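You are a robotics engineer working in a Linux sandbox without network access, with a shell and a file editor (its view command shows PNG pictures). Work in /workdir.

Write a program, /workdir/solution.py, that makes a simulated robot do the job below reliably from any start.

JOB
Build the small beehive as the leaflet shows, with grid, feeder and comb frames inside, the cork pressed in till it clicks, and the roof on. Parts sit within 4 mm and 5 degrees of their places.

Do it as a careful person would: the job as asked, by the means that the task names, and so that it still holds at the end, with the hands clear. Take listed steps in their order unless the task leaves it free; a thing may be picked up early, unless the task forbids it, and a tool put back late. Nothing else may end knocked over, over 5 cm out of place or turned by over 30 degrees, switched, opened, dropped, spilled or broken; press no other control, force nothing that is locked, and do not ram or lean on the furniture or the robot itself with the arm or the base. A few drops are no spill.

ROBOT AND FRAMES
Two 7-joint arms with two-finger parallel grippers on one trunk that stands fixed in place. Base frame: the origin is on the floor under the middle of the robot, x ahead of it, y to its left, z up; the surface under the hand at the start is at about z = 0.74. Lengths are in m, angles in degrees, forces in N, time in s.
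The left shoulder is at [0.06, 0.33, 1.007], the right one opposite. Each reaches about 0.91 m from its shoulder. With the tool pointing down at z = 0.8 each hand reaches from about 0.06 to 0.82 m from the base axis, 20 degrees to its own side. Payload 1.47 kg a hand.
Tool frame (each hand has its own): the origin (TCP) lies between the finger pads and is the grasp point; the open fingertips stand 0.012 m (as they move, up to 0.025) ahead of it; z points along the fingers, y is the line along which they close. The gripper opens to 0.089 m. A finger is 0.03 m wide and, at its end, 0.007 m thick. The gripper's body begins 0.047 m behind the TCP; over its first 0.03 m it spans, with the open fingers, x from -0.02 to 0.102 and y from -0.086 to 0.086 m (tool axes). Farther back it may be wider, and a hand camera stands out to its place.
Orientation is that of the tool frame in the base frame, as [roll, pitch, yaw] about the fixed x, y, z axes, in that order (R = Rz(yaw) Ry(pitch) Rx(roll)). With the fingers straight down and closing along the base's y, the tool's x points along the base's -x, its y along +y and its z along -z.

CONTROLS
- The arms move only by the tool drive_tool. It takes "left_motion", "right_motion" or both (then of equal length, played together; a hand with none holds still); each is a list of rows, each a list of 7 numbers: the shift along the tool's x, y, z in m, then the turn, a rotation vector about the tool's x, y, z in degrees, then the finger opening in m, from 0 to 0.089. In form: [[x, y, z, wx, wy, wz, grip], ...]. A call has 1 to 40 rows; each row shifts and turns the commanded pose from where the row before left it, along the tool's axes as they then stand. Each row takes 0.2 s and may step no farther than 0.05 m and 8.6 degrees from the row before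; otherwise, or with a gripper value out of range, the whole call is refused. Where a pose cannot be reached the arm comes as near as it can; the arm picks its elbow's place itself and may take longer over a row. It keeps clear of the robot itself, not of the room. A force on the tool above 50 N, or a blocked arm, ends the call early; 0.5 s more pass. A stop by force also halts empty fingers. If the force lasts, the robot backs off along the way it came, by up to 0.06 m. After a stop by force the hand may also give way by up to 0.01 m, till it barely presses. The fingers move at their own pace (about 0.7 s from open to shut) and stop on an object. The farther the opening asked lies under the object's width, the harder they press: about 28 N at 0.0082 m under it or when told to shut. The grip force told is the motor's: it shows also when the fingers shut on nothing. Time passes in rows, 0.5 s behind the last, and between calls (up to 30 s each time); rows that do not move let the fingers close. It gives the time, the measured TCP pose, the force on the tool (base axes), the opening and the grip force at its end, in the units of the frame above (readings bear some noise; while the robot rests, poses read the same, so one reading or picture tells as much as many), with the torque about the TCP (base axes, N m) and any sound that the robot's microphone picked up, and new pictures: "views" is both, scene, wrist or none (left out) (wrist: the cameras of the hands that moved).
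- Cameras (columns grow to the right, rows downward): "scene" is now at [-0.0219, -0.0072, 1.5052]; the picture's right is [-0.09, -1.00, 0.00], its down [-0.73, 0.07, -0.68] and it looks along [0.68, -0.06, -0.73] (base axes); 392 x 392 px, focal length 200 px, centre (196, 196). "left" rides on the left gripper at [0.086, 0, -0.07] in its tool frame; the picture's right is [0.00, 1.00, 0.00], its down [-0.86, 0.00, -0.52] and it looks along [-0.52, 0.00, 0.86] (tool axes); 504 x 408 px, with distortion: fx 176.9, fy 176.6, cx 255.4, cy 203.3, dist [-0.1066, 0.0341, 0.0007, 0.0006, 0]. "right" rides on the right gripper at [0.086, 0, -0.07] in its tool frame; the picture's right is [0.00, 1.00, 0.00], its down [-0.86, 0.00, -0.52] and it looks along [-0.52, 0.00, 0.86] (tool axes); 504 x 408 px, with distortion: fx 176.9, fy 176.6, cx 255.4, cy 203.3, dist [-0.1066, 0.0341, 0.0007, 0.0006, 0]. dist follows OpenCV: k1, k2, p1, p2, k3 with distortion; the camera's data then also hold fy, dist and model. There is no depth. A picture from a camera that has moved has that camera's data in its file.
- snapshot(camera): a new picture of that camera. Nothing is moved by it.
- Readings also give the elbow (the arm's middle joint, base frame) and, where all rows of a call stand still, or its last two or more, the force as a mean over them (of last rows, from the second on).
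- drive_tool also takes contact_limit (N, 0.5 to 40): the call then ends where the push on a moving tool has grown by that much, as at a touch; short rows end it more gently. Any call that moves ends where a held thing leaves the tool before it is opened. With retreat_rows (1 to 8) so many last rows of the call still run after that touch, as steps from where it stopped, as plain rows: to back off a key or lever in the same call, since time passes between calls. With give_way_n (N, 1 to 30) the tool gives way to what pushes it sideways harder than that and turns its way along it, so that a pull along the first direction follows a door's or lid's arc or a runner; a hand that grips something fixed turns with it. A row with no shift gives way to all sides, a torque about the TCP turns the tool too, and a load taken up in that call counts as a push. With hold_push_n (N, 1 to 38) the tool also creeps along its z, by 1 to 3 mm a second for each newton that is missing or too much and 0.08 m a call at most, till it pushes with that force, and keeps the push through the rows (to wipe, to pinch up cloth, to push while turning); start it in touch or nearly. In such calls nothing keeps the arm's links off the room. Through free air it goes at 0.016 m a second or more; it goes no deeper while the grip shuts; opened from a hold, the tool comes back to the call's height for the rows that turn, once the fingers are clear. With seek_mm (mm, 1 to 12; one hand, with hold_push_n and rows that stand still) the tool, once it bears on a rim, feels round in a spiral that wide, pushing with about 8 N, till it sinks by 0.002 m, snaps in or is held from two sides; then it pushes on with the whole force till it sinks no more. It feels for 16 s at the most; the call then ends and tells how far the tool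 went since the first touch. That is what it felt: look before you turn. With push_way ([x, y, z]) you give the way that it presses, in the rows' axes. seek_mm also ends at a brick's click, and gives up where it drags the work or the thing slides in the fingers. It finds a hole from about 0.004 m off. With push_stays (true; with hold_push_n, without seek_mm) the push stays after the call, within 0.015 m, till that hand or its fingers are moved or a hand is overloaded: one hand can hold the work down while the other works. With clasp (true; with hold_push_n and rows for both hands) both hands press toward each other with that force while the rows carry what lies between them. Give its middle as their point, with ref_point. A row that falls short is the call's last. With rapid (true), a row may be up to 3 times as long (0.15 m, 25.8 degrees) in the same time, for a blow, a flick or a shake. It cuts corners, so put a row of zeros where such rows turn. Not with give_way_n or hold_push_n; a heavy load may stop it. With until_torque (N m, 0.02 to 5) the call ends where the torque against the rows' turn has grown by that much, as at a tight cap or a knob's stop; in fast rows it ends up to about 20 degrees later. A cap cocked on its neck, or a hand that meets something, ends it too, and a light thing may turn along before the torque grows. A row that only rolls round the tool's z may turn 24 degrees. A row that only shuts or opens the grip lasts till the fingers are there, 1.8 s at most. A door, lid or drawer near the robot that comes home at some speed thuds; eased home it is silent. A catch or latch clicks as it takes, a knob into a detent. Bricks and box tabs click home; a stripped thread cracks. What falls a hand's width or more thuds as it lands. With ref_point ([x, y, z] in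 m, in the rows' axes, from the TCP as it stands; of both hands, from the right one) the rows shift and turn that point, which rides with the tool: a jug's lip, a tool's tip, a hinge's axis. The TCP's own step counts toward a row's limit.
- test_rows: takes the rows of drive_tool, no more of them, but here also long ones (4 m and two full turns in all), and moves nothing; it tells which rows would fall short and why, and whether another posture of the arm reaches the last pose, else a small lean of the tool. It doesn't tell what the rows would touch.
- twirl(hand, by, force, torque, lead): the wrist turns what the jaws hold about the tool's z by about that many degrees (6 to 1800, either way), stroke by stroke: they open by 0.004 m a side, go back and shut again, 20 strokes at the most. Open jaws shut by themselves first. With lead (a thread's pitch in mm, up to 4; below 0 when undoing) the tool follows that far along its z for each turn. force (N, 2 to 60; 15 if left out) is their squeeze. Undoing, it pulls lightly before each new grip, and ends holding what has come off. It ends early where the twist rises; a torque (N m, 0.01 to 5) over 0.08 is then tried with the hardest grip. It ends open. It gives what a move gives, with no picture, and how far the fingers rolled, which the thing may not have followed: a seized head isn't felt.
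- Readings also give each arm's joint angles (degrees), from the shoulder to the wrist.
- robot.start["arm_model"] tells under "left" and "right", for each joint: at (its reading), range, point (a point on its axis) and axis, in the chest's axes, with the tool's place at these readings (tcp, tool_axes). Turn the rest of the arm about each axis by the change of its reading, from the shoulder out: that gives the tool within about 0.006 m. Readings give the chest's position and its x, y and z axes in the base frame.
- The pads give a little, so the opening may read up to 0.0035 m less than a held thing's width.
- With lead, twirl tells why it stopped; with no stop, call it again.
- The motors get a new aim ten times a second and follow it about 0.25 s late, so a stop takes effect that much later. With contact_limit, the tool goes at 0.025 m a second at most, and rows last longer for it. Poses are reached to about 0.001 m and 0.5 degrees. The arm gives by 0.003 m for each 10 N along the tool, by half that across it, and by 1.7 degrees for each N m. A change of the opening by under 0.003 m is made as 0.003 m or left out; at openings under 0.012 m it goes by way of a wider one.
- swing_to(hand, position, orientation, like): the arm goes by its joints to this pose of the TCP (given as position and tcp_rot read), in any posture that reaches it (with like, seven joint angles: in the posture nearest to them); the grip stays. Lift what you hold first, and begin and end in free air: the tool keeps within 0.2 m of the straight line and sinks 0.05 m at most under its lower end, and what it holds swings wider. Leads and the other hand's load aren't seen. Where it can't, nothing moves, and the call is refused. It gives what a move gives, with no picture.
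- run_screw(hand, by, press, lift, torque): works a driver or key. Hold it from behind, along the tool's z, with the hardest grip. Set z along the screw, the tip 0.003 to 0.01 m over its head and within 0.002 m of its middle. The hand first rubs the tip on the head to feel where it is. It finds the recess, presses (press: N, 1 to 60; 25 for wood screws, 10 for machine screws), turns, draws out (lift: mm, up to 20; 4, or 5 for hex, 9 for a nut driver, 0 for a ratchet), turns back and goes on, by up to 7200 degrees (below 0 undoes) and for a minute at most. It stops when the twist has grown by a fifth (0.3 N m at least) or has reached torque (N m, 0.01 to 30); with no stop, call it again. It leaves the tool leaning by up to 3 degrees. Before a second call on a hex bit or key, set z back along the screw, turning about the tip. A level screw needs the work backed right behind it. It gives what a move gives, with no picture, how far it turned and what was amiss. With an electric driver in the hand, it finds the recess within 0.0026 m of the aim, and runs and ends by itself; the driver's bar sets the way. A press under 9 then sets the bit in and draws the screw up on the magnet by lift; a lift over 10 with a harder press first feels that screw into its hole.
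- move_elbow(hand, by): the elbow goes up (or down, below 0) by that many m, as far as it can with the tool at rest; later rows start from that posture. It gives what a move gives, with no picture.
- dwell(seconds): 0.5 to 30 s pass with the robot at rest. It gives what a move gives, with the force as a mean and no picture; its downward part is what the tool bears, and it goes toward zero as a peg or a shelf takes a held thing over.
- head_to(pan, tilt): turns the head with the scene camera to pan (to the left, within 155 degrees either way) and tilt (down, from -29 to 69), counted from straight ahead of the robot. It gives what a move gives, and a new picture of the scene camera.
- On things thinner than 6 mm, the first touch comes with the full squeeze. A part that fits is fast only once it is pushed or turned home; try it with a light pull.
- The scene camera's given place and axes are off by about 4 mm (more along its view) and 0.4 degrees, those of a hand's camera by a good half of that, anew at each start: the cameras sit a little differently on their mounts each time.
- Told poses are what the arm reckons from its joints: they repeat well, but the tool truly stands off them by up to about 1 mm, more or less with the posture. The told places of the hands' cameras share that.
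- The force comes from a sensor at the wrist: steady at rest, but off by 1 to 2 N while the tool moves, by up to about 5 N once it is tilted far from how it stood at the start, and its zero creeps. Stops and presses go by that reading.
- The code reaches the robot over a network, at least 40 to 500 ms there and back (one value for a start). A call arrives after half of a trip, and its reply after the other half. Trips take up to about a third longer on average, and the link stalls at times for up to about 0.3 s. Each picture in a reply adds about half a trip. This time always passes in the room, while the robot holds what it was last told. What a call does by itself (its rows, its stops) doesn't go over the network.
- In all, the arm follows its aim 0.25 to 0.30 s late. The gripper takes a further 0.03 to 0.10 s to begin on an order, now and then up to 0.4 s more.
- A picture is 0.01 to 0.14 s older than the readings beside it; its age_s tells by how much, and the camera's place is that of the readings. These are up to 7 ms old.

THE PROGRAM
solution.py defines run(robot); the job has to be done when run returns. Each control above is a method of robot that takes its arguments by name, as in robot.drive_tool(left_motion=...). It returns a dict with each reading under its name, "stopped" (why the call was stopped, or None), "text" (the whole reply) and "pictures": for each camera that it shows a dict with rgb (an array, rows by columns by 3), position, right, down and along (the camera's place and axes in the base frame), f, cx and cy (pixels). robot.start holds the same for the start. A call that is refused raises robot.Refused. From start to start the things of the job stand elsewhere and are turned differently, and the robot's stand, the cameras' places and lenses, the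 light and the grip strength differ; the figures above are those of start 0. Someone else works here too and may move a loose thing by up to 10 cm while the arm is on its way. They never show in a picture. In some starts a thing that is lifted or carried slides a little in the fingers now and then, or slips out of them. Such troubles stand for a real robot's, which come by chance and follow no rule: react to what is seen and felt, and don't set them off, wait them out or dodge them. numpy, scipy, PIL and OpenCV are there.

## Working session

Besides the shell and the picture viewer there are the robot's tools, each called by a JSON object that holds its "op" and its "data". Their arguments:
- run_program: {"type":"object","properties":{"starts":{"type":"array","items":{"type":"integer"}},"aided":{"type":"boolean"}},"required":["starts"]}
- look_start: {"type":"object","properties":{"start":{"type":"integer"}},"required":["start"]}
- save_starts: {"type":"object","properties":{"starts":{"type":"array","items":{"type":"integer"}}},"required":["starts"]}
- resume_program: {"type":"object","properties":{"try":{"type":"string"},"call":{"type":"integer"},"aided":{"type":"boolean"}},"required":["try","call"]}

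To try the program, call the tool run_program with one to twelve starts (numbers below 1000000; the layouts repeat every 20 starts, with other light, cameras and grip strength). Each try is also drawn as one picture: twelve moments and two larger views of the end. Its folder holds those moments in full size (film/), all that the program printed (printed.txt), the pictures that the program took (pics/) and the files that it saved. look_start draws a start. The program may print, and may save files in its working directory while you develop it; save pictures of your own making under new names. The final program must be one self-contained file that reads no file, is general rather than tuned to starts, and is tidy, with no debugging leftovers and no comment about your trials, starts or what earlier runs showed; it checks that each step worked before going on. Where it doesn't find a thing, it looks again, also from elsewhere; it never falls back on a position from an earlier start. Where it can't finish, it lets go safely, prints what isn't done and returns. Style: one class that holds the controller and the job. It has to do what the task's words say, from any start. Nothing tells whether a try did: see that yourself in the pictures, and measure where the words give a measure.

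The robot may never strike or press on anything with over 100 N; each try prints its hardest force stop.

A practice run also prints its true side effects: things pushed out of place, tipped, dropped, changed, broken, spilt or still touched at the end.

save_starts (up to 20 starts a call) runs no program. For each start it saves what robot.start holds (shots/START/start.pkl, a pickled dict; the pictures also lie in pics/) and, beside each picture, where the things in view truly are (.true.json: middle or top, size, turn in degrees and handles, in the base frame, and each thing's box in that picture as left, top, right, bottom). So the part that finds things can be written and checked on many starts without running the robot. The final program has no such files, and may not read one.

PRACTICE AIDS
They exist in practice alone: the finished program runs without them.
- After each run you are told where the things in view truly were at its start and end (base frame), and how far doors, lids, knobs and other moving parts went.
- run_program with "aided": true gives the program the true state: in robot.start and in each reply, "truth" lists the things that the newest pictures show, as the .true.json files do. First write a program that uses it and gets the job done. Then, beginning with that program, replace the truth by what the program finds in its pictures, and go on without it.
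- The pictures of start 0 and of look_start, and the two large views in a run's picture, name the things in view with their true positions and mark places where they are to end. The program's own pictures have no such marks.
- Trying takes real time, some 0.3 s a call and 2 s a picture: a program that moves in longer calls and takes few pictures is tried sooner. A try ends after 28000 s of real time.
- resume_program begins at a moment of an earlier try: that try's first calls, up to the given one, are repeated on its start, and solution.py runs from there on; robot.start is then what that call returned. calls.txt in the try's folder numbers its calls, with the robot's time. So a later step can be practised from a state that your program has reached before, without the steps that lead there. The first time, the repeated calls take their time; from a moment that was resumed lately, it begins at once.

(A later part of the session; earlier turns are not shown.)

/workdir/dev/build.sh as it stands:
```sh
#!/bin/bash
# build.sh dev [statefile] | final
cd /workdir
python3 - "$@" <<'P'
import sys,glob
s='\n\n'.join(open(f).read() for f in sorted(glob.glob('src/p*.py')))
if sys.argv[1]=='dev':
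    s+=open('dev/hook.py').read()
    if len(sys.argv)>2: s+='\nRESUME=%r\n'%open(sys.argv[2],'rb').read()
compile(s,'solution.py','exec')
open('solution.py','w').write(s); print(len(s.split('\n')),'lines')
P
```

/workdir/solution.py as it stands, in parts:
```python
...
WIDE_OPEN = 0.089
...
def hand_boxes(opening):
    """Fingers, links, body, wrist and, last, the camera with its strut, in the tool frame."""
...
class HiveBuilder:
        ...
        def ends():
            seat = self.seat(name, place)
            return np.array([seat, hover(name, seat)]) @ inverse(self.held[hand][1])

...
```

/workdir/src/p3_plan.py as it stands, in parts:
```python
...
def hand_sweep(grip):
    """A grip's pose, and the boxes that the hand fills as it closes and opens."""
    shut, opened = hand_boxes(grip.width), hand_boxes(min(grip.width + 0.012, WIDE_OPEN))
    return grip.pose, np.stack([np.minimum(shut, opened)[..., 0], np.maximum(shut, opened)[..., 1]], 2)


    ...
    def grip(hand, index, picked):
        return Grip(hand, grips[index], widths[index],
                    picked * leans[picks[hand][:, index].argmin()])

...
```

```bash
cd /workdir; python3 - <<'P'
f='src/p3_plan.py'
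s=open(f).read()
old='''    shut, opened = hand_boxes(grip.width), hand_boxes(min(grip.width + 0.012, WIDE_OPEN))
    return grip.pose, np.stack([np.minimum(shut, opened)[..., 0], np.maximum(shut, opened)[..., 1]], 2)
'''
new='''    ends = np.array([hand_boxes(grip.width), hand_boxes(min(grip.width + 0.012, WIDE_OPEN))])
    return grip.pose, np.stack([ends[..., 0].min(0), ends[..., 1].max(0)], axis=2)
'''
assert old in s
open(f,'w').write(s.replace(old,new))
P
awk 'length>100' src/*.py; cp -r src dev/src_bak10
dev/build.sh dev runs/037_start107/state468.pkl; echo LAST=11 >> solution.py; cat dev/v10.py; cat dev/hook.py
```

```text
2042 lines
"""choose() on the logged state of every step"""
from tr import *
from tr import _R
from multiprocessing import Pool
import re
def one(r):
    out=r.split('/')[-1]+': '
    for c,step in re.findall(r'\[(\d+) \d+s\] STEP (.*) cpu',open(r+'/log.txt').read()):
        b=HiveBuilder(_R); vars(b).update(pickle.load(open(f'{r}/state{c}.pkl','rb')))
        n,g,bases=b.choose(step); out+=f"{n[:2]}{n[-1]}:{g.hand[0] if g else 'NONE'}{'+'.join(bases).upper()} "
    return out
if __name__=='__main__':
    with Pool(2) as P:
        for x in P.imap(one,sys.argv[1:]): print(x,flush=True)


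# ===== dev logging =====
import pickle, time, traceback, os
np.set_printoptions(suppress=True,linewidth=200)
_LOG=open('log.txt','w'); _N=[0]; _T=[0.0]; _B=[None]; _M=[0]
def log(*a): _LOG.write(f'[{_N[0]} {_T[0]:.0f}s] '+' '.join(str(x) for x in a)+'\n'); _LOG.flush()
def p6(T): return '('+' '.join(f'{v:.1f}' for v in np.r_[T[:3,3]*1000,Rotation.from_matrix(T[:3,:3]).as_rotvec(degrees=True)])+')'
def _wrap(name,after=None,before=None):
    if not hasattr(HiveBuilder,name): return
    f=getattr(HiveBuilder,name)
    def g(self,*a,**k):
        _B[0]=self
        c=before(self,*a,**k) if before else None
        r=f(self,*a,**k)
        if after: after(self,r,c,*a,**k)
        return r
    setattr(HiveBuilder,name,g)
class _Robot:
    def __init__(s,r): s._r=r; s.start=r.start; s.Refused=r.Refused
    def __getattr__(s,n):
        def f(**k):
            _N[0]+=1
            try: r=getattr(s._r,n)(**k)
            except s.Refused as e: log('REFUSED',n,e); raise
            _T[0]=r.get('time_s',_T[0]); _X['last']=n
            if 'right_elbow' in r and _B[0] is not None and _B[0].table is not None:
                tb=_B[0].table.min(0); _X['stack']=min(_X.get('stack',(9,)),(round(float(length(np.maximum(np.array(r['right_elbow'])-[tb[0]-.435,tb[1]+.235,1.125],0))),3),_N[0],r['right_elbow']))
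            if n=='test_rows': log('   test',r['text'][:200].replace('\n',' / ')); return r
            h=k.get('hand') or ('left' if 'left_motion' in k else 'right' if 'right_motion' in k else None)
            odd=[l for l in r['text'].split('\n') if l and not l.startswith(('left_','right_','chest','head pan','time_s','stops so far','left joints allow','right joints allow'))]
            if h: log('   .',n[:5],h[0],len(k.get(h+'_motion',[])),{a:b for a,b in k.items() if np.isscalar(b) and a!='hand'} or '',r[h+'_position'],'F',r[h+'_force'],'M',r[h+'_moment'],'w',r[h+'_grip_width'])
            if r['stopped'] or (odd and n not in('snapshot','head_to')): log('   . !' if len(odd)==1 and 'as much as was asked' in odd[0] else '  !',' / '.join(odd).replace('; the commanded pose now lies on the row\'s line, as far along as the tool got','')[:500],[x for x in r if x not in s.start and not x.startswith(('left','right','stop'))])
            if n=='snapshot': _X.setdefault('truth',[]).append(r.get('truth') or [])
            return r
        return f
_X={}
def _pack(views): return [{**{k:v for k,v in w.items() if k not in('likeness','image')},'image':np.clip(w['image']+.5,0,255).astype(np.uint8)} for w in views]
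def _state(s): return {k:__import__('copy').deepcopy(v) for k,v in vars(s).items() if k not in('robot','reading')}
_ag=agreement; _S={}
def agreement(views,name,poses,*a):
    r=_ag(views,name,poses,*a); _S[name]=r; _S['views']=[v['pose'] for v in views]; _S['poses']=poses; return r
def _m_after(s,r,c,names,views,*a,**k):
    names=list(names)[::-1]
    if len(views)>3: return
    _M[0]+=1
    pickle.dump({'views':_pack(views),'posed':_S['views'],'fitted':_S['poses'],'before':c,'after':_state(s),'names':names,'reading':{k:v for k,v in s.reading.items() if k!='pictures'},'args':(a,k)},open(f'm{_M[0]:03d}.pkl','wb'))
    log(f' m{_M[0]}',''.join(v['camera'][0] for v in views),*[f'| {n} {_S.get(n) or 0:.2f} {p6(inverse(c["poses"][n])@_S["poses"][n])}' for n in names],'' if r else 'FAIL')
_wrap('measure',_m_after,lambda s,*a,**k:_state(s))
def _f_after(s,r,c,name,views,*a,**k):
    if _X.get('fv') is not views:
        _X['fv']=views; _M[0]+=1; pickle.dump({'views':_pack(views),'before':c,'after':_state(s),'names':[name],'args':(a,k),'reading':{k:v for k,v in s.reading.items() if k!='pictures'}},open(f'm{_M[0]:03d}.pkl','wb'))
    log(f' find m{_M[0]}',name,r,p6(s.poses[name]@shift(*model(name)['middle'])) if r else '',f'{_ag(views,name,s.poses) or 0:.2f}' if r else '')
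_wrap('find',_f_after,lambda s,*a,**k:_state(s))
_wrap('calibrate',lambda s,r,c,v:log(' mounts',*[p6(m) for m in s.mounts.values()]))
_wrap('lower',lambda s,r,c,h,n,seat,*a,**k:log(' lower',n,'from',c,'to',p6(inverse(seat)@s.poses[n]),'F',s.reading[h+'_force']),lambda s,h,n,seat,*a,**k:p6(inverse(seat)@s.poses[n]))
_TN={'hive floor':'hive','yellow hive wall':'yellow wall','blue hive wall':'blue wall','white hive wall':'white wall','red queen grid':'grid','comb frame':'frame','green entrance gate':'gate','bee feeder':'feeder','inner cover':'cover','hive roof':'roof','cork':'cork'}
def _truth(s,n,place):
    th=sum(_X.get('truth',[])[-2:],[]); H=[t for t in th if t['name']=='hive floor']; P=[t for t in th if _TN.get(t['name'])==kind(n)]
    if not H or not P: return '-'
    h=s.poses['hive'].copy(); h[:3,3]=np.array(H[0]['centre'])-h[:3,:3]@model('hive')['middle']; h[2,3]=TABLE
    t=min(P,key=lambda t:length(np.array(t['centre'])-middle(n,s.poses[n])))
    return f"{((apply(inverse(h@place),np.array(t['centre']))-model(n)['middle'])*1000).round(1)} yaw {(t['yaw']-H[0]['yaw']+45)%90-45:.0f} tilt {t.get('tilt')}"
_wrap('in_place',lambda s,r,c,n,place,slack=1:log('INPLACE' if 1<slack<2 else ' seated' if _X.get('last')=='snapshot' else ' felt',n,r,p6(inverse(s.poses['hive']@place)@s.poses[n]),'truth',_truth(s,n,place)))
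_wrap('take',lambda s,r,c,n,g:log(' took',n,'w',s.width(g.hand),'force',s.reading[g.hand+'_grasp_force']))
def _step(s,step,*a):
    if len(s.built)>LAST: raise Setback('enough')
    log('STEP',step,'cpu',round(time.process_time())); pickle.dump(_state(s),open(f'state{_N[0]}.pkl','wb'))
_wrap('install',None,_step)
_in=HiveBuilder.install; HiveBuilder.install=lambda s,step:_in(s,step) if list(PLACES).index(step)>=len(s.built) else None
_pm=plan_move
def plan_move(name,poses,place,*a,**k):
    p=_pm(name,poses,place,*a,**k)
    log(' plan',name,f'{p.cost:.1f}',*[f'{g.hand} w{g.width*1000:.0f} lean{g.lean} {p6(g.pose)}' for g in p.grips]); return p
_cp=cork_pose
def cork_pose(views,poses):
    p=_cp(views,poses); _M[0]+=1; st={**_state(_B[0]),'poses':{**poses,'cork':p}}
    pickle.dump({'views':_pack(views),'before':_state(_B[0]),'after':st},open(f'm{_M[0]:03d}.pkl','wb')); log(f' inspect m{_M[0]}',len(views),p6(p@shift(z=.012)),'axis',p[:3,2].round(2),f"{_ag(views,'cork',st['poses']):.2f}"); return p
_lr=low_route
def low_route(hand,*a):
    w=_lr(hand,*a); log(' route',None if w is None else len(w)); return w
_wrap('swing',None,lambda s,h,g:distance(s.tool(h),g)<0.004 and angle_between(s.tool(h),g)<3 and log(' drift',(posture(h,g)['joints']-s.reading[h+'_joint angles']).round()))
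def _la(s,*a): pickle.dump(_state(s),open(f'state{_N[0]}.pkl','wb'))
_wrap('look_again',None,_la)
_si=Setback.__init__
def _sinit(self,*a): _si(self,*a); log('SETBACK',*a)
Setback.__init__=_sinit
RESUME=None; LOOK=True; LAST=99
def run(robot):
    b=HiveBuilder(_Robot(robot))
    if RESUME:
        vars(b).update(pickle.loads(RESUME)); HiveBuilder.survey=lambda s:(s.look_again(list(PLACES)[len(s.built)]),len(s.built)==11 and s.inspect_cork()) if LOOK else None
    try: b.run()
    except Exception: log(traceback.format_exc()); print(traceback.format_exc()[-600:])
    log('END',b.built,'cpu',round(time.process_time()),'stack',_X.get('stack'))
```

{"op": "resume_program", "data": {"try": "036_start107", "call": 431, "aided": true}}

```text
start 107: the program ran to its end; ended at 1212 s after 104 calls; force stops 0; side effects: none; picture: runs/039_start107/film.png
truly, at the start (base frame, m): hive floor middle [0.544, -0.224, 0.807], turned 167.0 degrees; yellow hive wall middle [0.542, 0.035, 0.8], turned -102.0 degrees; blue hive wall middle [0.604, 0.022, 0.8], turned -102.0 degrees; white hive wall middle [0.497, 0.161, 0.8], turned -102.0 degrees; white hive wall middle [0.467, 0.016, 0.8], turned -102.0 degrees; red queen grid middle [0.433, 0.174, 0.799], turned -102.0 degrees; comb frame middle [0.403, 0.029, 0.796], turned -102.0 degrees; comb frame middle [0.368, 0.187, 0.796], turned -102.0 degrees; comb frame middle [0.338, 0.043, 0.796], turned -102.0 degrees; green entrance gate middle [0.657, 0.194, 0.754], turned -15.0 degrees; bee feeder middle [0.343, -0.2, 0.782], turned -20.0 degrees; inner cover middle [0.337, -0.466, 0.753], turned -92.0 degrees; hive roof middle [0.557, -0.514, 0.775], turned -80.0 degrees; cork middle [0.323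, -0.305, 0.752], turned 65.0 degrees; panel board middle [0.482, 0.088, 0.771], turned -102.0 degrees
truly, at the end (base frame, m): hive floor middle [0.544, -0.224, 0.807], turned 167.0 degrees; yellow hive wall middle [0.554, -0.177, 0.8], turned 167.0 degrees; blue hive wall middle [0.528, -0.297, 0.8], turned 167.0 degrees; white hive wall middle [0.442, -0.215, 0.8], turned -103.0 degrees; comb frame middle [0.537, -0.237, 0.804], turned -102.0 degrees; comb frame middle [0.607, -0.254, 0.804], turned -102.0 degrees; comb frame middle [0.571, -0.246, 0.804], turned -103.0 degrees; green entrance gate middle [0.596, -0.17, 0.788], turned 167.0 degrees; inner cover middle [0.542, -0.239, 0.858], turned 167.0 degrees; hive roof middle [0.557, -0.514, 0.775], turned -80.0 degrees; cork middle [0.476, -0.223, 0.857], turned 171.0 degrees
Stopped: enough. Not done: roof.
```

```bash
cd /workdir; grep -v '^\S* \S* *\. ' runs/039_start107/log.txt | cut -c1-220 | tail -50; sed -n 610,630p runs/036_start107/calls.txt | cut -c1-160
```

```text
[30 972s]  find m1 hive True (543.8 -223.2 809.0 0.0 0.0 167.0) 0.82
[30 972s]  find m1 rack True (483.2 90.2 771.5 -0.0 -0.0 -101.9) 0.81
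[30 972s]  find m1 leaflet True (800.2 -228.1 874.6 -24.0 23.1 -85.4) 0.94
[30 972s]  find m1 roof True (555.9 -511.8 774.5 0.0 0.0 100.2) 0.86
[30 972s]  find m1 cork True (301.1 -312.9 752.0 0.0 0.0 134.6) 0.50
[48 1043s]  inspect m2 4 (305.1 -314.8 754.7 81.2 -45.9 -45.9) axis [-0.86 -0.52  0.  ] 0.81
[48 1043s] STEP cork cpu 49
[48 1043s]  plan cork 5.4 left w28 lean0 (0.0 18.8 -1.5 69.3 -69.3 69.3) right w28 lean0 (0.0 -0.0 42.8 -180.0 0.0 0.0)
[52 1078s]  m3 l | cork 0.80 (-1.1 0.2 -0.7 0.2 0.8 0.0) 
[55 1082s]  m4 ll | cork 0.75 (0.1 0.3 0.2 0.4 0.0 0.0) 
[57 1086s]  took cork w 0.0285 force 27.5
[59 1090s]  plan cork 5.3 left w28 lean0 (0.0 18.8 -1.5 69.3 -69.3 69.3) right w28 lean0 (-0.0 -0.0 42.8 -68.9 166.3 0.0)
[59 1090s]  route 22
[60 1112s]  drift [-24.  -0.  23.   0.  -0.   0.   1.]
[65 1117s]  m5 lr | cork 0.86 (0.0 1.1 1.0 0.1 -0.0 -0.0) 
[69 1122s]  m6 lr | cork 0.88 (0.0 -0.1 -0.1 0.0 0.0 0.0) 
[71 1128s]  took cork w 0.0285 force 27.9
[75 1137s]  plan cork 0.0 right w28 lean0 (-0.0 -0.0 42.8 -68.9 166.3 0.0)
[75 1137s]  route 13
[82 1169s]    test every row is in reach
[84 1169s]  m7 rl | cork 0.81 (-1.0 -1.0 0.2 -0.3 0.3 0.0) | hive 0.91 (-0.1 -0.1 0.0 0.0 0.0 -0.1) 
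[87 1177s]  lower cork from (0.2 1.3 12.0 0.3 -0.1 -0.4) to (-0.1 -0.7 1.4 -0.1 0.2 0.1) F [0.2, -1.0, 0.4]
[87 1177s]  felt cork True (0.3 -0.9 1.4 -0.1 0.2 0.1) truth [-0.4 -2.  28. ] yaw 5 tilt 1
[89 1177s]  m8 rl | cork 0.85 (0.5 0.5 -0.2 -0.1 0.1 -0.0) | hive 0.93 (0.0 -0.2 0.0 0.0 0.0 0.0) 
[89 1177s]  seated cork True (0.7 -0.5 1.1 -0.2 0.3 0.0) truth [ 1.1 -0.6  1. ] yaw 5 tilt 1
[95 1194s]   ! heard: snap / stopped in row 33 (right hand): the force on the tool changed by as much as was asked ['heard']
[99 1197s]  m9 rl | cork 0.88 (0.5 -0.3 0.0 0.0 0.1 -0.0) | hive 0.87 (-0.0 0.0 0.0 0.0 0.0 -0.1) 
[101 1204s] INPLACE cork True (1.0 -0.9 0.0 0.0 0.1 0.0) truth [ 1.  -0.6  0. ] yaw 4 tilt 0
[101 1204s] SETBACK enough
[104 1211s] END ['yellow wall', 'blue wall', 'white wall 1', 'white wall 2', 'grid', 'feeder', 'frame 1', 'frame 2', 'frame 3', 'gate', 'cover', 'cork'] cpu 110 stack (0.351, 17, [-0.0319, -0.2889, 1.287])
610 1382.7 s drive_tool
611 1383.7 s drive_tool
612 1389.7 s drive_tool
613 1391.3 s drive_tool
614 1392.8 s drive_tool
615 1395.6 s drive_tool
616 1398.3 s swing_to
617 1401.1 s drive_tool
618 1402.4 s drive_tool
619 1404.4 s swing_to
620 1405.7 s head_to
621 1406.0 s snapshot
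622 1408.5 s swing_to
623 1408.7 s snapshot
624 1411.5 s swing_to
625 1411.7 s snapshot
626 1414.0 s swing_to
627 1414.2 s snapshot
628 1418.2 s swing_to
629 1418.4 s snapshot
630 1422.2 s swing_to
```

```bash
cd /workdir/dev; export OMP_NUM_THREADS=1 OPENBLAS_NUM_THREADS=1 PYTHONPATH=.:$PYTHONPATH; ls -d ../runs/02[23]* ../runs/02[5-7]*; timeout 560 python3 v10.py ../runs/022* ../runs/023*
```

```text
../runs/022_start1
../runs/022_start12
../runs/022_start13
../runs/022_start14
../runs/022_start6
../runs/023_start15
../runs/023_start16
../runs/023_start17
../runs/023_start18
../runs/023_start19
../runs/025_start3
../runs/025_start8
../runs/025_start9
../runs/026_start8
../runs/027_start8
022_start1: yel:l bll:l wh1:r wh2:l grd:l fer:r fr2:r fr3:l fr3:l gae:l cor:r cok:r rof:r 
022_start12: yel:l bll:l wh1:l wh2:l grd:l fer:r fr2:r fr1:r fr3:r gae:lHIVE cor:r cok:l rof:r 
022_start13: yel:l bll:l wh1:r wh2:l grd:l fer:r fr2:r fr3:l fr3:l gae:lRACK cor:r cok:r rof:r 
022_start14: yel:l bll:l wh1:r wh2:l grd:r fer:r fr2:r fr2:r fr3:r gae:l cor:r cok:r rof:r 
022_start6: yel:l bll:l wh1:r wh2:l grd:l fer:l fr3:l fr3:l fr3:l gae:l cor:r cok:r rof:r 
023_start15: yel:r bll:l wh2:l wh2:r grd:l fer:l fr3:r fr3:r fr3:r gae:l cor:r cok:l rof:r 
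023_start16: yel:l bll:l wh2:l wh2:l grd:l fer:l fr3:l fr3:l fr3:l gae:l cor:r cok:l rof:r 
023_start17: yel:l bll:r wh1:r wh2:l grd:r fer:r fr3:r fr3:r fr3:r gae:l cor:r cok:r rof:r 
023_start18: yel:r bll:l wh1:r wh2:r grd:r fer:r fr3:r fr3:r fr1:r gae:l cor:r cok:l rof:r 
023_start19: yel:l bll:l wh2:l wh2:l grd:l fer:l fr3:l fr3:l fr3:l gae:l cor:r cok:r rof:r 
```

```bash
cd /workdir; tail -2 solution.py | cut -c1-60
```

```text
RESUME=b'\x80\x04\x95\x82\xde\x00\x00\x00\x00\x00\x00}\x94(\
LAST=11
```

{"op": "resume_program", "data": {"try": "036_start107", "call": 619, "aided": true}}

```text
start 107: the program ran to its end; ended at 1673 s after 108 calls; force stops 0; side effects: none; picture: runs/040_start107/film.png
truly, at the start (base frame, m): hive floor middle [0.544, -0.224, 0.807], turned 167.0 degrees; yellow hive wall middle [0.542, 0.035, 0.8], turned -102.0 degrees; blue hive wall middle [0.604, 0.022, 0.8], turned -102.0 degrees; white hive wall middle [0.497, 0.161, 0.8], turned -102.0 degrees; white hive wall middle [0.467, 0.016, 0.8], turned -102.0 degrees; red queen grid middle [0.433, 0.174, 0.799], turned -102.0 degrees; comb frame middle [0.403, 0.029, 0.796], turned -102.0 degrees; comb frame middle [0.368, 0.187, 0.796], turned -102.0 degrees; comb frame middle [0.338, 0.043, 0.796], turned -102.0 degrees; green entrance gate middle [0.657, 0.194, 0.754], turned -15.0 degrees; bee feeder middle [0.343, -0.2, 0.782], turned -20.0 degrees; inner cover middle [0.337, -0.466, 0.753], turned -92.0 degrees; hive roof middle [0.557, -0.514, 0.775], turned -80.0 degrees; cork middle [0.323, -0.305, 0.752], turned 65.0 degrees; panel board middle [0.482, 0.088, 0.771], turned -102.0 degrees
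truly, at the end (base frame, m): hive floor middle [0.545, -0.224, 0.807], turned 167.0 degrees; yellow hive wall middle [0.554, -0.177, 0.8], turned 167.0 degrees; blue hive wall middle [0.528, -0.297, 0.8], turned 167.0 degrees; white hive wall middle [0.442, -0.215, 0.8], turned -103.0 degrees; comb frame middle [0.537, -0.237, 0.804], turned -102.0 degrees; comb frame middle [0.607, -0.254, 0.804], turned -102.0 degrees; comb frame middle [0.572, -0.246, 0.804], turned -103.0 degrees; green entrance gate middle [0.596, -0.17, 0.788], turned 167.0 degrees; inner cover middle [0.542, -0.238, 0.858], turned 167.0 degrees; hive roof middle [0.557, -0.514, 0.775], turned -80.0 degrees; cork middle [0.477, -0.223, 0.857], turned 134.0 degrees
Stopped: enough. Not done: roof.
```

```bash
cd /workdir; cat src/p2_vision.py; dev/build.sh final; cp solution.py dev/final_v2.py; python3 -m pyflakes solution.py 2>&1 | head
```

```text
# --------------------------------------------------------------------------------------- vision

# Typical values and spreads of log(red / green), log(green / blue) and log(brightest channel).
COLOURS = {
    "blue": ((-0.38, -0.26, 4.5), (0.12, 0.12, 0.5)),
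    "comb": ((0.44, 1.08, 4.75), (0.1, 0.25, 0.35)),
    "cork": ((0.33, 0.45, 5.05), (0.07, 0.08, 0.45)),
    "green": ((-0.65, 0.62, 4.7), (0.2, 0.2, 0.55)),
    "lath": ((0.11, 0.3, 5.3), (0.08, 0.12, 0.35)),
    "metal": ((0.2, 0.35, 4.3), (0.15, 0.25, 0.5)),
    "pine": ((0.18, 0.42, 5.1), (0.08, 0.12, 0.4)),
    "ply": ((0.24, 0.47, 5.3), (0.06, 0.07, 0.22)),
    "red": ((1.1, 0.29, 4.7), (0.3, 0.2, 0.55)),
    "roofing": ((-0.31, 0.53, 4.4), (0.08, 0.11, 0.5)),
    "walnut": ((0.3, 0.3, 4.6), (0.06, 0.08, 0.42)),
    "white": ((0.06, 0.15, 5.1), (0.07, 0.09, 0.35)),
    "yellow": ((0.26, 1.02, 5.1), (0.09, 0.2, 0.35)),
    "table": ((-0.04, 0.03, 4.2), (0.035, 0.03, 0.32)),
    "fingers": ((0.0, 0.08, 3.0), (0.1, 0.1, 0.4)),
    "plaster": ((-0.04, 0.2, 4.75), (0.03, 0.035, 0.3)),
    "tiles": ((0.52, 0.36, 4.4), (0.08, 0.08, 0.5)),
}
# Glossy faces that are turned up to the light look paler.
LIT_COLOURS = {
    "blue": ((-0.3, -0.26, 5.15), (0.12, 0.1, 0.25)),
    "comb": ((0.16, 0.65, 5.45), (0.08, 0.28, 0.15)),
    "green": ((-0.48, 0.45, 5.2), (0.14, 0.13, 0.22)),
    "red": ((0.7, 0.18, 5.25), (0.2, 0.08, 0.22)),
    "white": ((0.02, 0.06, 5.45), (0.04, 0.05, 0.17)),
    "yellow": ((0.14, 0.75, 5.4), (0.07, 0.2, 0.16)),
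}
TABLE_GREY = np.array([53.1, 55.7, 53.9])
WIDE_SPAN = 10
# Levels of agreement between a thing's model and the pictures.
LIKELY, SURE, CERTAIN = 0.3, 0.45, 0.65
SIDES = [turn("x", angle) for angle in (0, 90, 180, 270)] + [turn("y", 90), turn("y", 270)]

Match = collections.namedtuple("Match", "merit score pose")


def make_view(camera, picture, hands, gains=1):
    """A picture with its lens, its told camera pose and the hands that may hide things in it."""
    left, _, right = np.linalg.svd(
        np.column_stack([picture["right"], picture["down"], picture["along"]]))
    told = shift(*picture["position"])
    told[:3, :3] = left @ right
    image = cv2.GaussianBlur(np.float32(picture["rgb"] * gains), (0, 0), 0.6)
    return {"camera": camera, "pose": told, "hands": hands, "image": image,
            "likeness": likeness(image),
            "focal": np.array([picture["f"], picture.get("fy", picture["f"])]),
            "centre": np.array([picture["cx"], picture["cy"]]) - 0.5,
            "distortion": picture.get("dist", np.zeros(5))}


def project(view, points):
    """Pixels of points in the base frame; what lies behind the camera falls far outside."""
    local = (points - view["pose"][:3, 3]) @ view["pose"][:3, :3]
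    depth = np.maximum(local[..., 2], 0.002)
    x, y = local[..., 0] / depth, local[..., 1] / depth
    k1, k2, p1, p2, k3 = view["distortion"]
    square = np.minimum(x * x + y * y, 4.0)
    radial = 1 + square * (k1 + square * (k2 + square * k3))
    radial += 2 * (p1 * np.clip(y, -2, 2) + p2 * np.clip(x, -2, 2))
    return (np.stack([x * radial + p2 * square, y * radial + p1 * square], axis=-1)
            * view["focal"] + view["centre"])


def in_picture(view, pixels, border=5):
    return ((pixels > border) & (pixels < np.array(view["image"].shape[1::-1]) - border)).all(-1)


def sample(image, pixels):
    flat = pixels.reshape(len(pixels), -1, 2).astype(np.float32)
    values = cv2.remap(image, flat, None, cv2.INTER_CUBIC, borderMode=cv2.BORDER_REPLICATE)
    return values.reshape(pixels.shape[:-1] + image.shape[2:])


def opaque(poses):
    return [(pose, model(name)["cores"]) for name, pose in poses.items()]


def visible(view, points, poses):
    shown = in_picture(view, project(view, points))
    shown[shown] = ~hidden(view["pose"][:3, 3], points[shown], opaque(poses) + view["hands"])
    return shown


def white_balance(view):
    """The gains that give the table, which fills most of the view ahead, its usual grey."""
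    points = np.stack(np.meshgrid(np.arange(0.42, 0.8, 0.01), np.arange(-0.6, 0.6, 0.01), [TABLE]),
                      axis=-1).reshape(-1, 3)
    logs = np.log(TABLE_GREY / np.maximum(sample(view["image"], project(view, points)), 1))
    shown, gains = visible(view, points, {}), np.zeros(3)
    for width in (0.5, 0.3, 0.2, 0.2):
        off = (logs - gains) / width
        weights = shown * np.exp(-(off.mean(1) ** 2 + 25 * off.var(1)) / 2)
        gains = weights @ logs / (weights.sum() + 1)
    return np.exp(gains - 0.4 * gains.mean())


def visible_edges(view, name, poses):
    """The numbers of a thing's edge points that this view should show."""
    edges = model(name)["edges"]
    points = apply(poses[name], edges[:, 0] + 0.3 * MM * (edges[:, 2] + edges[:, 3]))
    towards = unit(apply(inverse(poses[name]), view["pose"][:3, 3]) - edges[:, :1])
    slants, rounded = (towards * edges[:, 2:]).sum(2), dot(edges[:, 2], edges[:, 3])[:, 0] > 0.5
    facing = np.flatnonzero(np.where(rounded, slants.prod(1) < 0, slants.max(1) > 0.12))
    return facing[visible(view, points[facing], poses)]


def colour_steps(view, name, pose, shown, span):
    """Seeks steps in colour across a thing's edges, up to `span` pixels (at least 1 mm each) away.

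    Gives the edge points, how their pixels move across the edge as they move and, for every half
    pixel, the exact distance and the weight of a step there.  A step counts less where edges
    crowd, and where the thing's faces beside it are not of their colour.
    """
    edges = model(name)["edges"][shown] @ pose[:3, :3].T
    points = edges[:, 0] + pose[:3, 3]
    pixels = project(view, points)
    motion = (project(view, points[:, None] + 1e-5 * np.eye(3)) - pixels[:, None]) / 1e-5
    along = unit(np.einsum("ni,nij->nj", edges[:, 1], motion))
    across = along[:, ::-1] * [1, -1]
    slopes = np.einsum("nij,nj->ni", motion, across)
    coarse = np.maximum(length(slopes) * MM, 1)[:, None]
    across, slopes = across * coarse, slopes / coarse
    offsets = np.arange(-span - 1, span + 1.1, 0.5)
    lines = pixels[:, None] + offsets[:, None] * across[:, None]
    profile = sum(sample(view["image"], lines + side * along[:, None]) for side in (-1, 0, 1)) / 3
    steps = length(profile[:, 2:] - profile[:, :-2])
    before, step, after = steps[:, :-2], steps[:, 1:-1], steps[:, 2:]
    refined = np.clip((before - after) / np.minimum(before - 2 * step + after, -1e-6) / 4,
                      -0.5, 0.5)
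    outward = 1.5 * across * np.sign(dot(slopes, edges[:, 2] + edges[:, 3]))
    inner, outer = (lookup(view["likeness"], layers(model(name)["edge materials"][shown])[:, None],
                           lines[:, 2:-2] + side * outward[:, None]) > -0.9 for side in (-1, 1))
    on_outline = (dot((view["pose"][:3, 3] - points)[:, None], edges[:, 2:]) < 0).any(1)
    suits = inner & (outer | on_outline)
    crowd = np.exp(-cdist(pixels, pixels, "sqeuclidean").clip(0, 200) / 8).sum(1, keepdims=True)
    weights = np.clip((step - 6) / 24, 0, 1) * (step > before) * (step >= after)
    return points, slopes, offsets[2:-2] + refined, weights * np.where(suits, 2, 0.7) / crowd


def levers(frame, points, slopes):
    """How the pixels move for shifts along and turns about the axes of a frame."""
    return np.hstack([slopes @ frame[:3, :3],
                      np.cross(points - frame[:3, 3], slopes) @ frame[:3, :3]])


def best_leap(rows, weights, state, group):
    """The state that brings most edges onto steps, from many random moves of one group."""
    random, centre = np.random.default_rng(len(rows)), weights.shape[1] // 2
    states = np.tile(state, (120, 1))
    states[1:, 6 * group:6 * group + 6] += (random.normal(size=(119, 6))
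                                            * random.gamma(2, 0.6, (119, 1)))
    apart = np.subtract.outer(*[np.arange(weights.shape[1]) / 2] * 2)
    trust = weights.max(1) + 1e-3
    solver = np.linalg.solve(rows.T * trust @ rows + np.eye(len(state)), rows.T * trust)

    def at_edges(table):
        moves = np.rint(2 * (states - state) @ rows.T).astype(int)
        return table[np.arange(len(rows)), np.clip(centre + moves, 0, 2 * centre)]

    for blur in (2, 1.2, 0.7):
        near = np.exp(-(apart / blur) ** 2 / 2)
        pull = weights @ (near * apart) / (weights @ near + 0.1 * trust[:, None])
        for _ in range(4):
            states = (states @ rows.T + at_edges(pull)) @ solver.T
    return states[np.argmax(at_edges(weights @ near).sum(1) - 4 * np.log1p(states ** 2).sum(1))]


def fit_edges(views, poses, loose, spans):
    """Moves things and views until the things' edges lie on those in the views.

    `loose` lists (members, frame, spread): names of things and numbers of views that move as
    one, and how far they may be off along and about the axes of that frame, or else each of its
    own.  Each span is one round; wide ones look for the best match.  Returns the new views and
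    poses, and each group's move.
    """
    names = [name for name in poses if any(name in group[0] for group in loose)]
    spreads = np.concatenate([group[2] for group in loose])
    state, shown = np.zeros(len(spreads)), {}

    def moved():
        now = {**poses, **{number: view["pose"] for number, view in enumerate(views)}}
        moves = [nudge(step) for step in (state * spreads).reshape(-1, 6)]
        for (members, frame, _), move in zip(loose, moves):
            for member in members:
                about = now[member] if frame is None else frame
                now[member] = about @ move @ inverse(about) @ now[member]
        return [{**view, "pose": now.pop(number)} for number, view in enumerate(views)], now, moves

    for round_number, span in enumerate(spans):
        (posed, now, _), found = moved(), []
        for (number, view), name in itertools.product(enumerate(posed), names):
            if round_number % 3 == 0 or spans[round_number - 1] >= WIDE_SPAN:
                shown[number, name] = visible_edges(view, name, now)
            if len(shown[number, name]):
                points, slopes, *steps = colour_steps(view, name, now[name],
                                                      shown[number, name], span)
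                rows = np.zeros((len(points), len(loose), 6))
                for group, (members, frame, _) in enumerate(loose):
                    sign = (name in members) - (number in members)
                    if sign:
                        rows[:, group] = sign * levers(view["pose"] if frame is None else frame,
                                                       points, slopes)
                found.append((rows.reshape(len(points), -1) * spreads, *steps))
        if not found:
            break
        rows, misses, weights = (np.vstack(column) for column in zip(*found))
        if span >= WIDE_SPAN:
            state = best_leap(rows, weights, state, 0)
            continue
        best = np.arange(len(rows)), (weights * np.exp(-(misses / span) ** 2)).argmax(1)
        wanted = misses[best] + rows @ state
        for scale in (span / 2, span / 3, span / 5, span / 5):
            weighted = rows.T * weights[best] / (1 + ((wanted - rows @ state) / scale) ** 2)
            state = np.linalg.solve(weighted @ rows + np.eye(len(state)), weighted @ wanted)
    return moved()


def spread(shifts, turns):
    """How far a pose may be off, from millimetres and degrees."""
    return np.append(np.broadcast_to(shifts, 3) * MM, np.radians(np.broadcast_to(turns, 3)))


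def likeness(image):
    """For each material and pixel, from -1 to 1, how well the colour suits the material."""
    logs = np.log(np.maximum(image, 0) + 12)
    features = [logs[..., 0] - logs[..., 1], logs[..., 1] - logs[..., 2], logs.max(2)]
    misfit, lit = (np.array([sum(((feature - mean) / width) ** 2 / 2 + float(np.log(width / 0.15))
                                 for feature, mean, width in zip(features, *colour))
                             for colour in colours.values()]) for colours in (COLOURS, LIT_COLOURS))
    misfit[layers(LIT_COLOURS)] = np.minimum(misfit[layers(LIT_COLOURS)], lit)
    return np.clip(1.5 - (misfit - np.minimum(misfit.min(0), 6)) / 1.5, -1, 1).astype(np.float16)


def layers(materials):
    return np.array([list(COLOURS).index(material) for material in materials])


def lookup(table, layer, pixels):
    """The entries of a stack of pictures at the nearest pixels."""
    pixels = np.clip(pixels + 0.5, 0, np.array(table.shape[:0:-1]) - 1).astype(int)
    return table[layer, pixels[..., 1], pixels[..., 0]]


def outline(view, pose, boxes):
    """The pixels that a body covers."""
    mask = np.zeros(view["image"].shape[:2], np.uint8)
    points = corners(boxes)
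    points = ((points[:, :, None] + points[:, None]) / 2).reshape(len(boxes), -1, 3)
    for pixels in np.clip(project(view, apply(pose, points)), -9000, 9000):
        if in_picture(view, pixels, -40).any():
            cv2.fillConvexPoly(mask, cv2.convexHull(np.round(pixels).astype(np.int32)), 1)
    return cv2.dilate(mask, np.ones((3, 3))) > 0


def evidence(view, known):
    """The likeness, less what the hands hide and what the known things explain as well."""
    like = view["likeness"]
    explained = np.full(like.shape[1:], -1, like.dtype)
    for name, pose in known.items():
        layer = layers(model(name)["materials"])
        for index in set(layer):
            covered = outline(view, pose, model(name)["boxes"][layer == index])
            explained[covered] = np.maximum(explained[covered],
                                            1 if name == "leaflet" else like[index][covered])
    gain = np.where(explained > np.maximum(like - 0.4, -0.5), np.minimum(like, 0) / 4, like)
    for body in view["hands"]:
        gain[:, outline(view, *body)] = 0
    gain[:, [0, -1]] = gain[:, :, [0, -1]] = 0
    return gain


def colour_scores(views, gains, name, poses, count=None):
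    """For each pose, the area (m^2) over which the thing would show in its own colours."""
    points, normals, owner, area = model(name)["skin"]
    layer = layers(model(name)["materials"])[owner[:count]]
    turned = poses[:, :3, :3].transpose(0, 2, 1)
    points, normals = points[:count] @ turned + poses[:, None, :3, 3], normals[:count] @ turned
    scores = np.zeros(len(poses))
    for view, gain in zip(views, gains):
        facing = np.maximum((unit(view["pose"][:3, 3] - points) * normals).sum(2), 0)
        scores += (facing * lookup(gain, layer, project(view, points))).sum(1)
    return scores * area


def agreement(views, name, poses, unseen=0.0):
    """From 0 to 1, how well the views bear out a thing's pose; `unseen` if they hardly show it."""
    found = expected = 0.0
    colours = []
    points, normals, owner, _ = model(name)["skin"]
    points = apply(poses[name], points + 0.3 * MM * normals)
    layer = layers(model(name)["materials"])[owner]
    for view in views:
        edges = visible_edges(view, name, poses)
        if len(edges):
            _, _, misses, weights = colour_steps(view, name, poses[name], edges, 1)
            found += ((np.abs(misses) < 1.1) & (weights > 0.03)).any(1).sum()
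            expected += len(edges)
        facing = (unit(view["pose"][:3, 3] - points) * (normals @ poses[name][:3, :3].T)).sum(1)
        shown = (facing > 0.2) & visible(view, points, poses)
        colours.extend(lookup(view["likeness"], layer, project(view, points))[shown] > -0.9)
    if expected < 15 or len(colours) < 3:
        return unseen
    suits = (sum(colours) + 10) / (len(colours) + 10)
    return found / expected * np.clip(suits / 0.7, 0.5, 1)


def support(name, poses):
    """From 0 to 1, how well a thing rests on the others: neither sunk into them nor afloat."""
    room = clearance(poses[name], model(name)["cores"], opaque(without(poses, name)) + [TABLE_TOP])
    return np.interp(min(*room, poses[name][2, 3] - TABLE) / MM, (-20, -4, 5, 20), (0.4, 1, 1, 0.4))


def overlap(name, other, poses):
    return -gap(poses[name], model(name)["cores"], poses[other], model(other)["cores"])[0]


def refit(views, poses, name, loose):
    """Fits a thing nearby, unless the views bear it out better farther off, or slid along z."""
    (_, frame, freedom), best = loose[0], (-1.0, views, poses)
    for slide, *spans in ((0, 4), (0, WIDE_SPAN), (0, 2 * WIDE_SPAN, WIDE_SPAN), (2, WIDE_SPAN),
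                          (4, WIDE_SPAN)):
        if slide and (best[0] > 0.8 or not freedom[2]):
            break
        start = shift(*frame[:3, 2] * slide * freedom[2]) @ poses[name]
        fitted = fit_edges(views, {**poses, name: start}, loose, (*spans, 2))[:2]
        score = agreement(fitted[0], name, fitted[1])
        if score > best[0] + 0.03:
            best = score, *fitted
    return best[1:]


def scatter(name, poses, count, shifts, degrees, upright, random):
    """`count` poses about each of the given ones, the first unchanged, none under the table."""
    steps = random.normal(size=(len(poses), count, 6)) * np.repeat([shifts, np.radians(degrees)], 3)
    steps[:, 0] = 0
    steps = steps.reshape(-1, 6) * ([1, 1, 0, 0, 0, 1] if upright else 1)
    poses, centre = np.repeat(poses, count, axis=0), model(name)["middle"]
    middles = poses[:, :3, :3] @ centre + poses[:, :3, 3] + steps[:, :3]
    poses[:, :3, :3] = Rotation.from_rotvec(steps[:, 3:]).as_matrix() @ poses[:, :3, :3]
    poses[:, :3, 3] = middles - poses[:, :3, :3] @ centre
    if not upright:
        lowest = (poses[:, 2, :3] @ model(name)["corners"].T).min(1)
        poses[:, 2, 3] = np.maximum(poses[:, 2, 3], TABLE - lowest)
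    return poses


def table_places(views, gains, step):
    """A grid of points over as much of the table as the views show."""
    grid = np.stack(np.meshgrid(np.arange(0.18, 1.1, step), np.arange(-0.8, 0.8, step), [TABLE]),
                    axis=-1)[:, :, 0]
    votes = sum(sample(gain[layers(["table"])[0]].astype(np.float32), project(view, grid))
                for view, gain in zip(views, gains))
    bare = cv2.morphologyEx(np.uint8(votes > 0.5), cv2.MORPH_OPEN,
                            np.ones((int(0.05 / step) | 1,) * 2))
    if bare.any():
        cv2.fillConvexPoly(bare, cv2.convexHull(cv2.findNonZero(bare)), 1)
    return grid[bare > 0]


def likely_spots(views, gains, name, upright, near, random):
    """The few places on the table with most of a thing's colours about them, rather `near`."""
    size = np.sort(model(name)["size"])[1]
    places = table_places(views, gains, np.clip(size / 4, 0.008, 0.025))
    poses = np.tile(turn("x", -30 if name == "leaflet" else 0), (len(places), 1, 1))
    poses[:, :3, 3] = places
    if not upright:
        poses = np.vstack([shift(z=height) @ poses for height in (0, 0.05, 0.11)])
    tries = int(np.clip(size / 0.012, 1, 16))
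    tried = scatter(name, poses, tries, 0, 180, upright, random)
    scores = np.concatenate([colour_scores(views, gains, name, chunk, 32)
                             for chunk in np.array_split(tried, len(tried) // 4000 + 1)])
    scores = scores.reshape(-1, tries).mean(1)
    for pose in near:
        scores *= 1 + 3 * np.exp(-(length(poses[:, :3, 3] - pose[:3, 3]) / 0.12) ** 2)
    for _ in range(6):
        best = poses[scores.argmax()]
        yield best
        scores[length(poses[:, :2, 3] - best[:2, 3]) < max(0.7 * size, 0.05)] = -1


def landing(name, pose, known):
    """Where a part first touches something if it sinks straight down."""
    poses = np.array([shift(z=-drop) for drop in np.arange(0, 0.5, 0.002)]) @ pose
    room = clearance(poses, model(name)["cores"], opaque(known) + [TABLE_TOP])
    return poses[np.argmax(room < MM)]


def resting(name, pose):
    """The part on the table, on those faces of its hull that are most nearly turned down."""
    normals = np.unique(ConvexHull(model(name)["corners"]).equations[:, :3].round(2), axis=0)
    normals, centre = unit(normals) @ pose[:3, :3].T, shift(*middle(name, pose))
    for normal in normals[np.argsort(normals[:, 2])[:3]]:
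        tipping = nudge([0, 0, 0.02, *unit(np.cross([0, 0, 1], normal)) * np.arccos(-normal[2])])
        yield landing(name, centre @ tipping @ inverse(centre) @ pose, {})


def first_guesses(name, start, upright, random):
    """Many poses about a spot; of a thing that may have fallen, half lie level on some side."""
    size, centre = np.sort(model(name)["size"])[1], shift(*model(name)["middle"])
    poses = scatter(name, start[None], 1500, size / 4, 180, upright, random)
    if upright:
        return poses
    sides = start @ centre @ SIDES @ inverse(centre)
    level = scatter(name, sides, 250, size / 4, 180, True, random)
    level[:, 2, 3] += random.uniform(-0.08, 0.02, len(level))
    return np.vstack([poses, scatter(name, level, 1, 0, 0, False, random)])


def search(views, name, known, upright):
    """Finds a thing on the table.  Gives its agreement and its pose."""
    random = np.random.default_rng(int(views[0]["image"].sum()))
    former, known = known.get(name), without(known, name)
    gains = [evidence(view, known) for view in views]
    size = np.sort(model(name)["size"])[1]
    lenient = [np.maximum(gain, -0.1) for gain in gains]
    stray = max(5, size ** 2 / MM / 2)
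    freedom = spread((stray, stray, 0), (0, 0, 5)) if upright else spread(stray, 10)
    spans = (3 * WIDE_SPAN, 2 * WIDE_SPAN, 3, 2) if size > 0.12 else (5, 3, 2)
    centre = shift(*model(name)["skin"][0].mean(0))
    if name == "leaflet":
        variants = np.array([shift(x=x) for x in (0, -0.1, 0.1)])
    else:
        variants = centre @ [turn("z", yaw) @ side for side in SIDES[:1 if upright else 6]
                             for yaw in range(0, 360, 180 if upright else 90)] @ inverse(centre)

    def climb(poses, scales, count=24):
        for scale in scales:
            tried = scatter(name, poses, count, scale * size / 5, scale * 20, upright, random)
            scores = (colour_scores(views, lenient, name, tried, 96) if scale > 0.6
                      else colour_scores(views, gains, name, tried)).reshape(-1, count)
            poses = tried.reshape(-1, count, 4, 4)[np.arange(len(scores)), scores.argmax(1)]
        return poses[np.argsort(-scores.max(1))]

    def fit(pose, *leaps):
        _, fitted, _ = fit_edges(views, {**known, name: pose},
                                 [([name], shift(*middle(name, pose)), freedom)], leaps + spans)
        score = agreement(views, name, fitted) * support(name, fitted)
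        merit = score ** 3 * colour_scores(views, gains, name, fitted[name][None])[0]
        if name == "blue wall":
            # Its bare face must not win over the one with the thin rails just for being plain.
            merit *= sum(len(visible_edges(view, name, fitted)) for view in views)
        return Match(merit, score, fitted[name])

    def best_of(*matches):
        return max(matches, key=lambda match: match.merit)

    below = [] if upright or former is None else [landing(name, former, known)]
    best = best_of(Match(0.0, 0.0, None), *(fit(pose, WIDE_SPAN) for pose in below))
    for start in itertools.chain(below, likely_spots(views, lenient, name, upright, below, random)):
        poses = first_guesses(name, start, upright, random)
        poses = poses[np.argsort(-colour_scores(views, lenient, name, poses, 96))]
        poses = climb(poses[:6 if upright else 16], (1, 1, 0.7, 0.5, 0.3))
        poses = climb(np.vstack([poses[0] @ variants, poses[1:3]]), (0.6, 0.6, 0.4))
        match = best_of(*map(fit, climb(poses[:7], (0.3, 0.2, 0.15, 0.1, 0.05))))
        if not upright and match.score > LIKELY:
            match = best_of(match, *(fit(match.pose @ other, WIDE_SPAN)
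                                     for other in lookalikes(name)))
            match = best_of(match, *map(fit, resting(name, match.pose)))
        best = best_of(best, match)
        if best.score > CERTAIN:
            break
    return best.score, best.pose


def cork_pose(views, poses):
    """How close views show the cork: upright, on its side or head or, if clearly so, aslant."""
    centre, best = shift(*middle("cork", poses["cork"])), (SURE, poses["cork"])
    slack = [([number], None, spread(0.6, 0.1)) for number in range(len(views))]
    for pitch, yaw in [(0, 0), (180, 0), *itertools.product((30, 60, 90), range(0, 360, 20))]:
        aslant = pitch % 90 > 0
        start = centre @ turn("xz", (pitch, yaw)) @ shift(*-model("cork")["middle"])
        loose = [(["cork"], centre, spread((4, 4, 2), (8 * aslant, 8 * aslant, 10))), *slack]
        posed, fitted, _ = fit_edges(views, {**poses, "cork": start}, loose, (6, 4, 3, 2, 2))
        score = agreement(posed, "cork", fitted) - 0.06 * aslant
        if score > best[0]:
            best = score, fitted["cork"]
    return best[1]


def lookalikes(name):
    """The turns that leave a part's outline much as it is."""
    thin, _, long = ("xyz"[axis] for axis in np.argsort(model(name)["size"]))
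    centre = shift(z=model(name)["middle"][2])
    return [centre @ turn(thin + long, angles) @ inverse(centre)
            for angles in itertools.product((0, 90, 180, 270), (0, 180))]


def flipped(name, pose, axis):
    """A part turned over within its outline."""
    centre = shift(z=model(name)["middle"][2])
    return pose @ centre @ turn(axis, 180) @ inverse(centre)


def right_way_up(name, pose, former):
    """A plate that looks the same upside down has its foot low, and near where it came down."""
    if kind(name) not in ("white wall", "grid"):
        return pose
    former = pose if former is None else former
    return min(pose, flipped(name, pose, "x"),
               key=lambda way: length((way - former)[:2, 3]) + 3 * way[2, 3])
1945 lines
python3.13: No module named pyflakes
```

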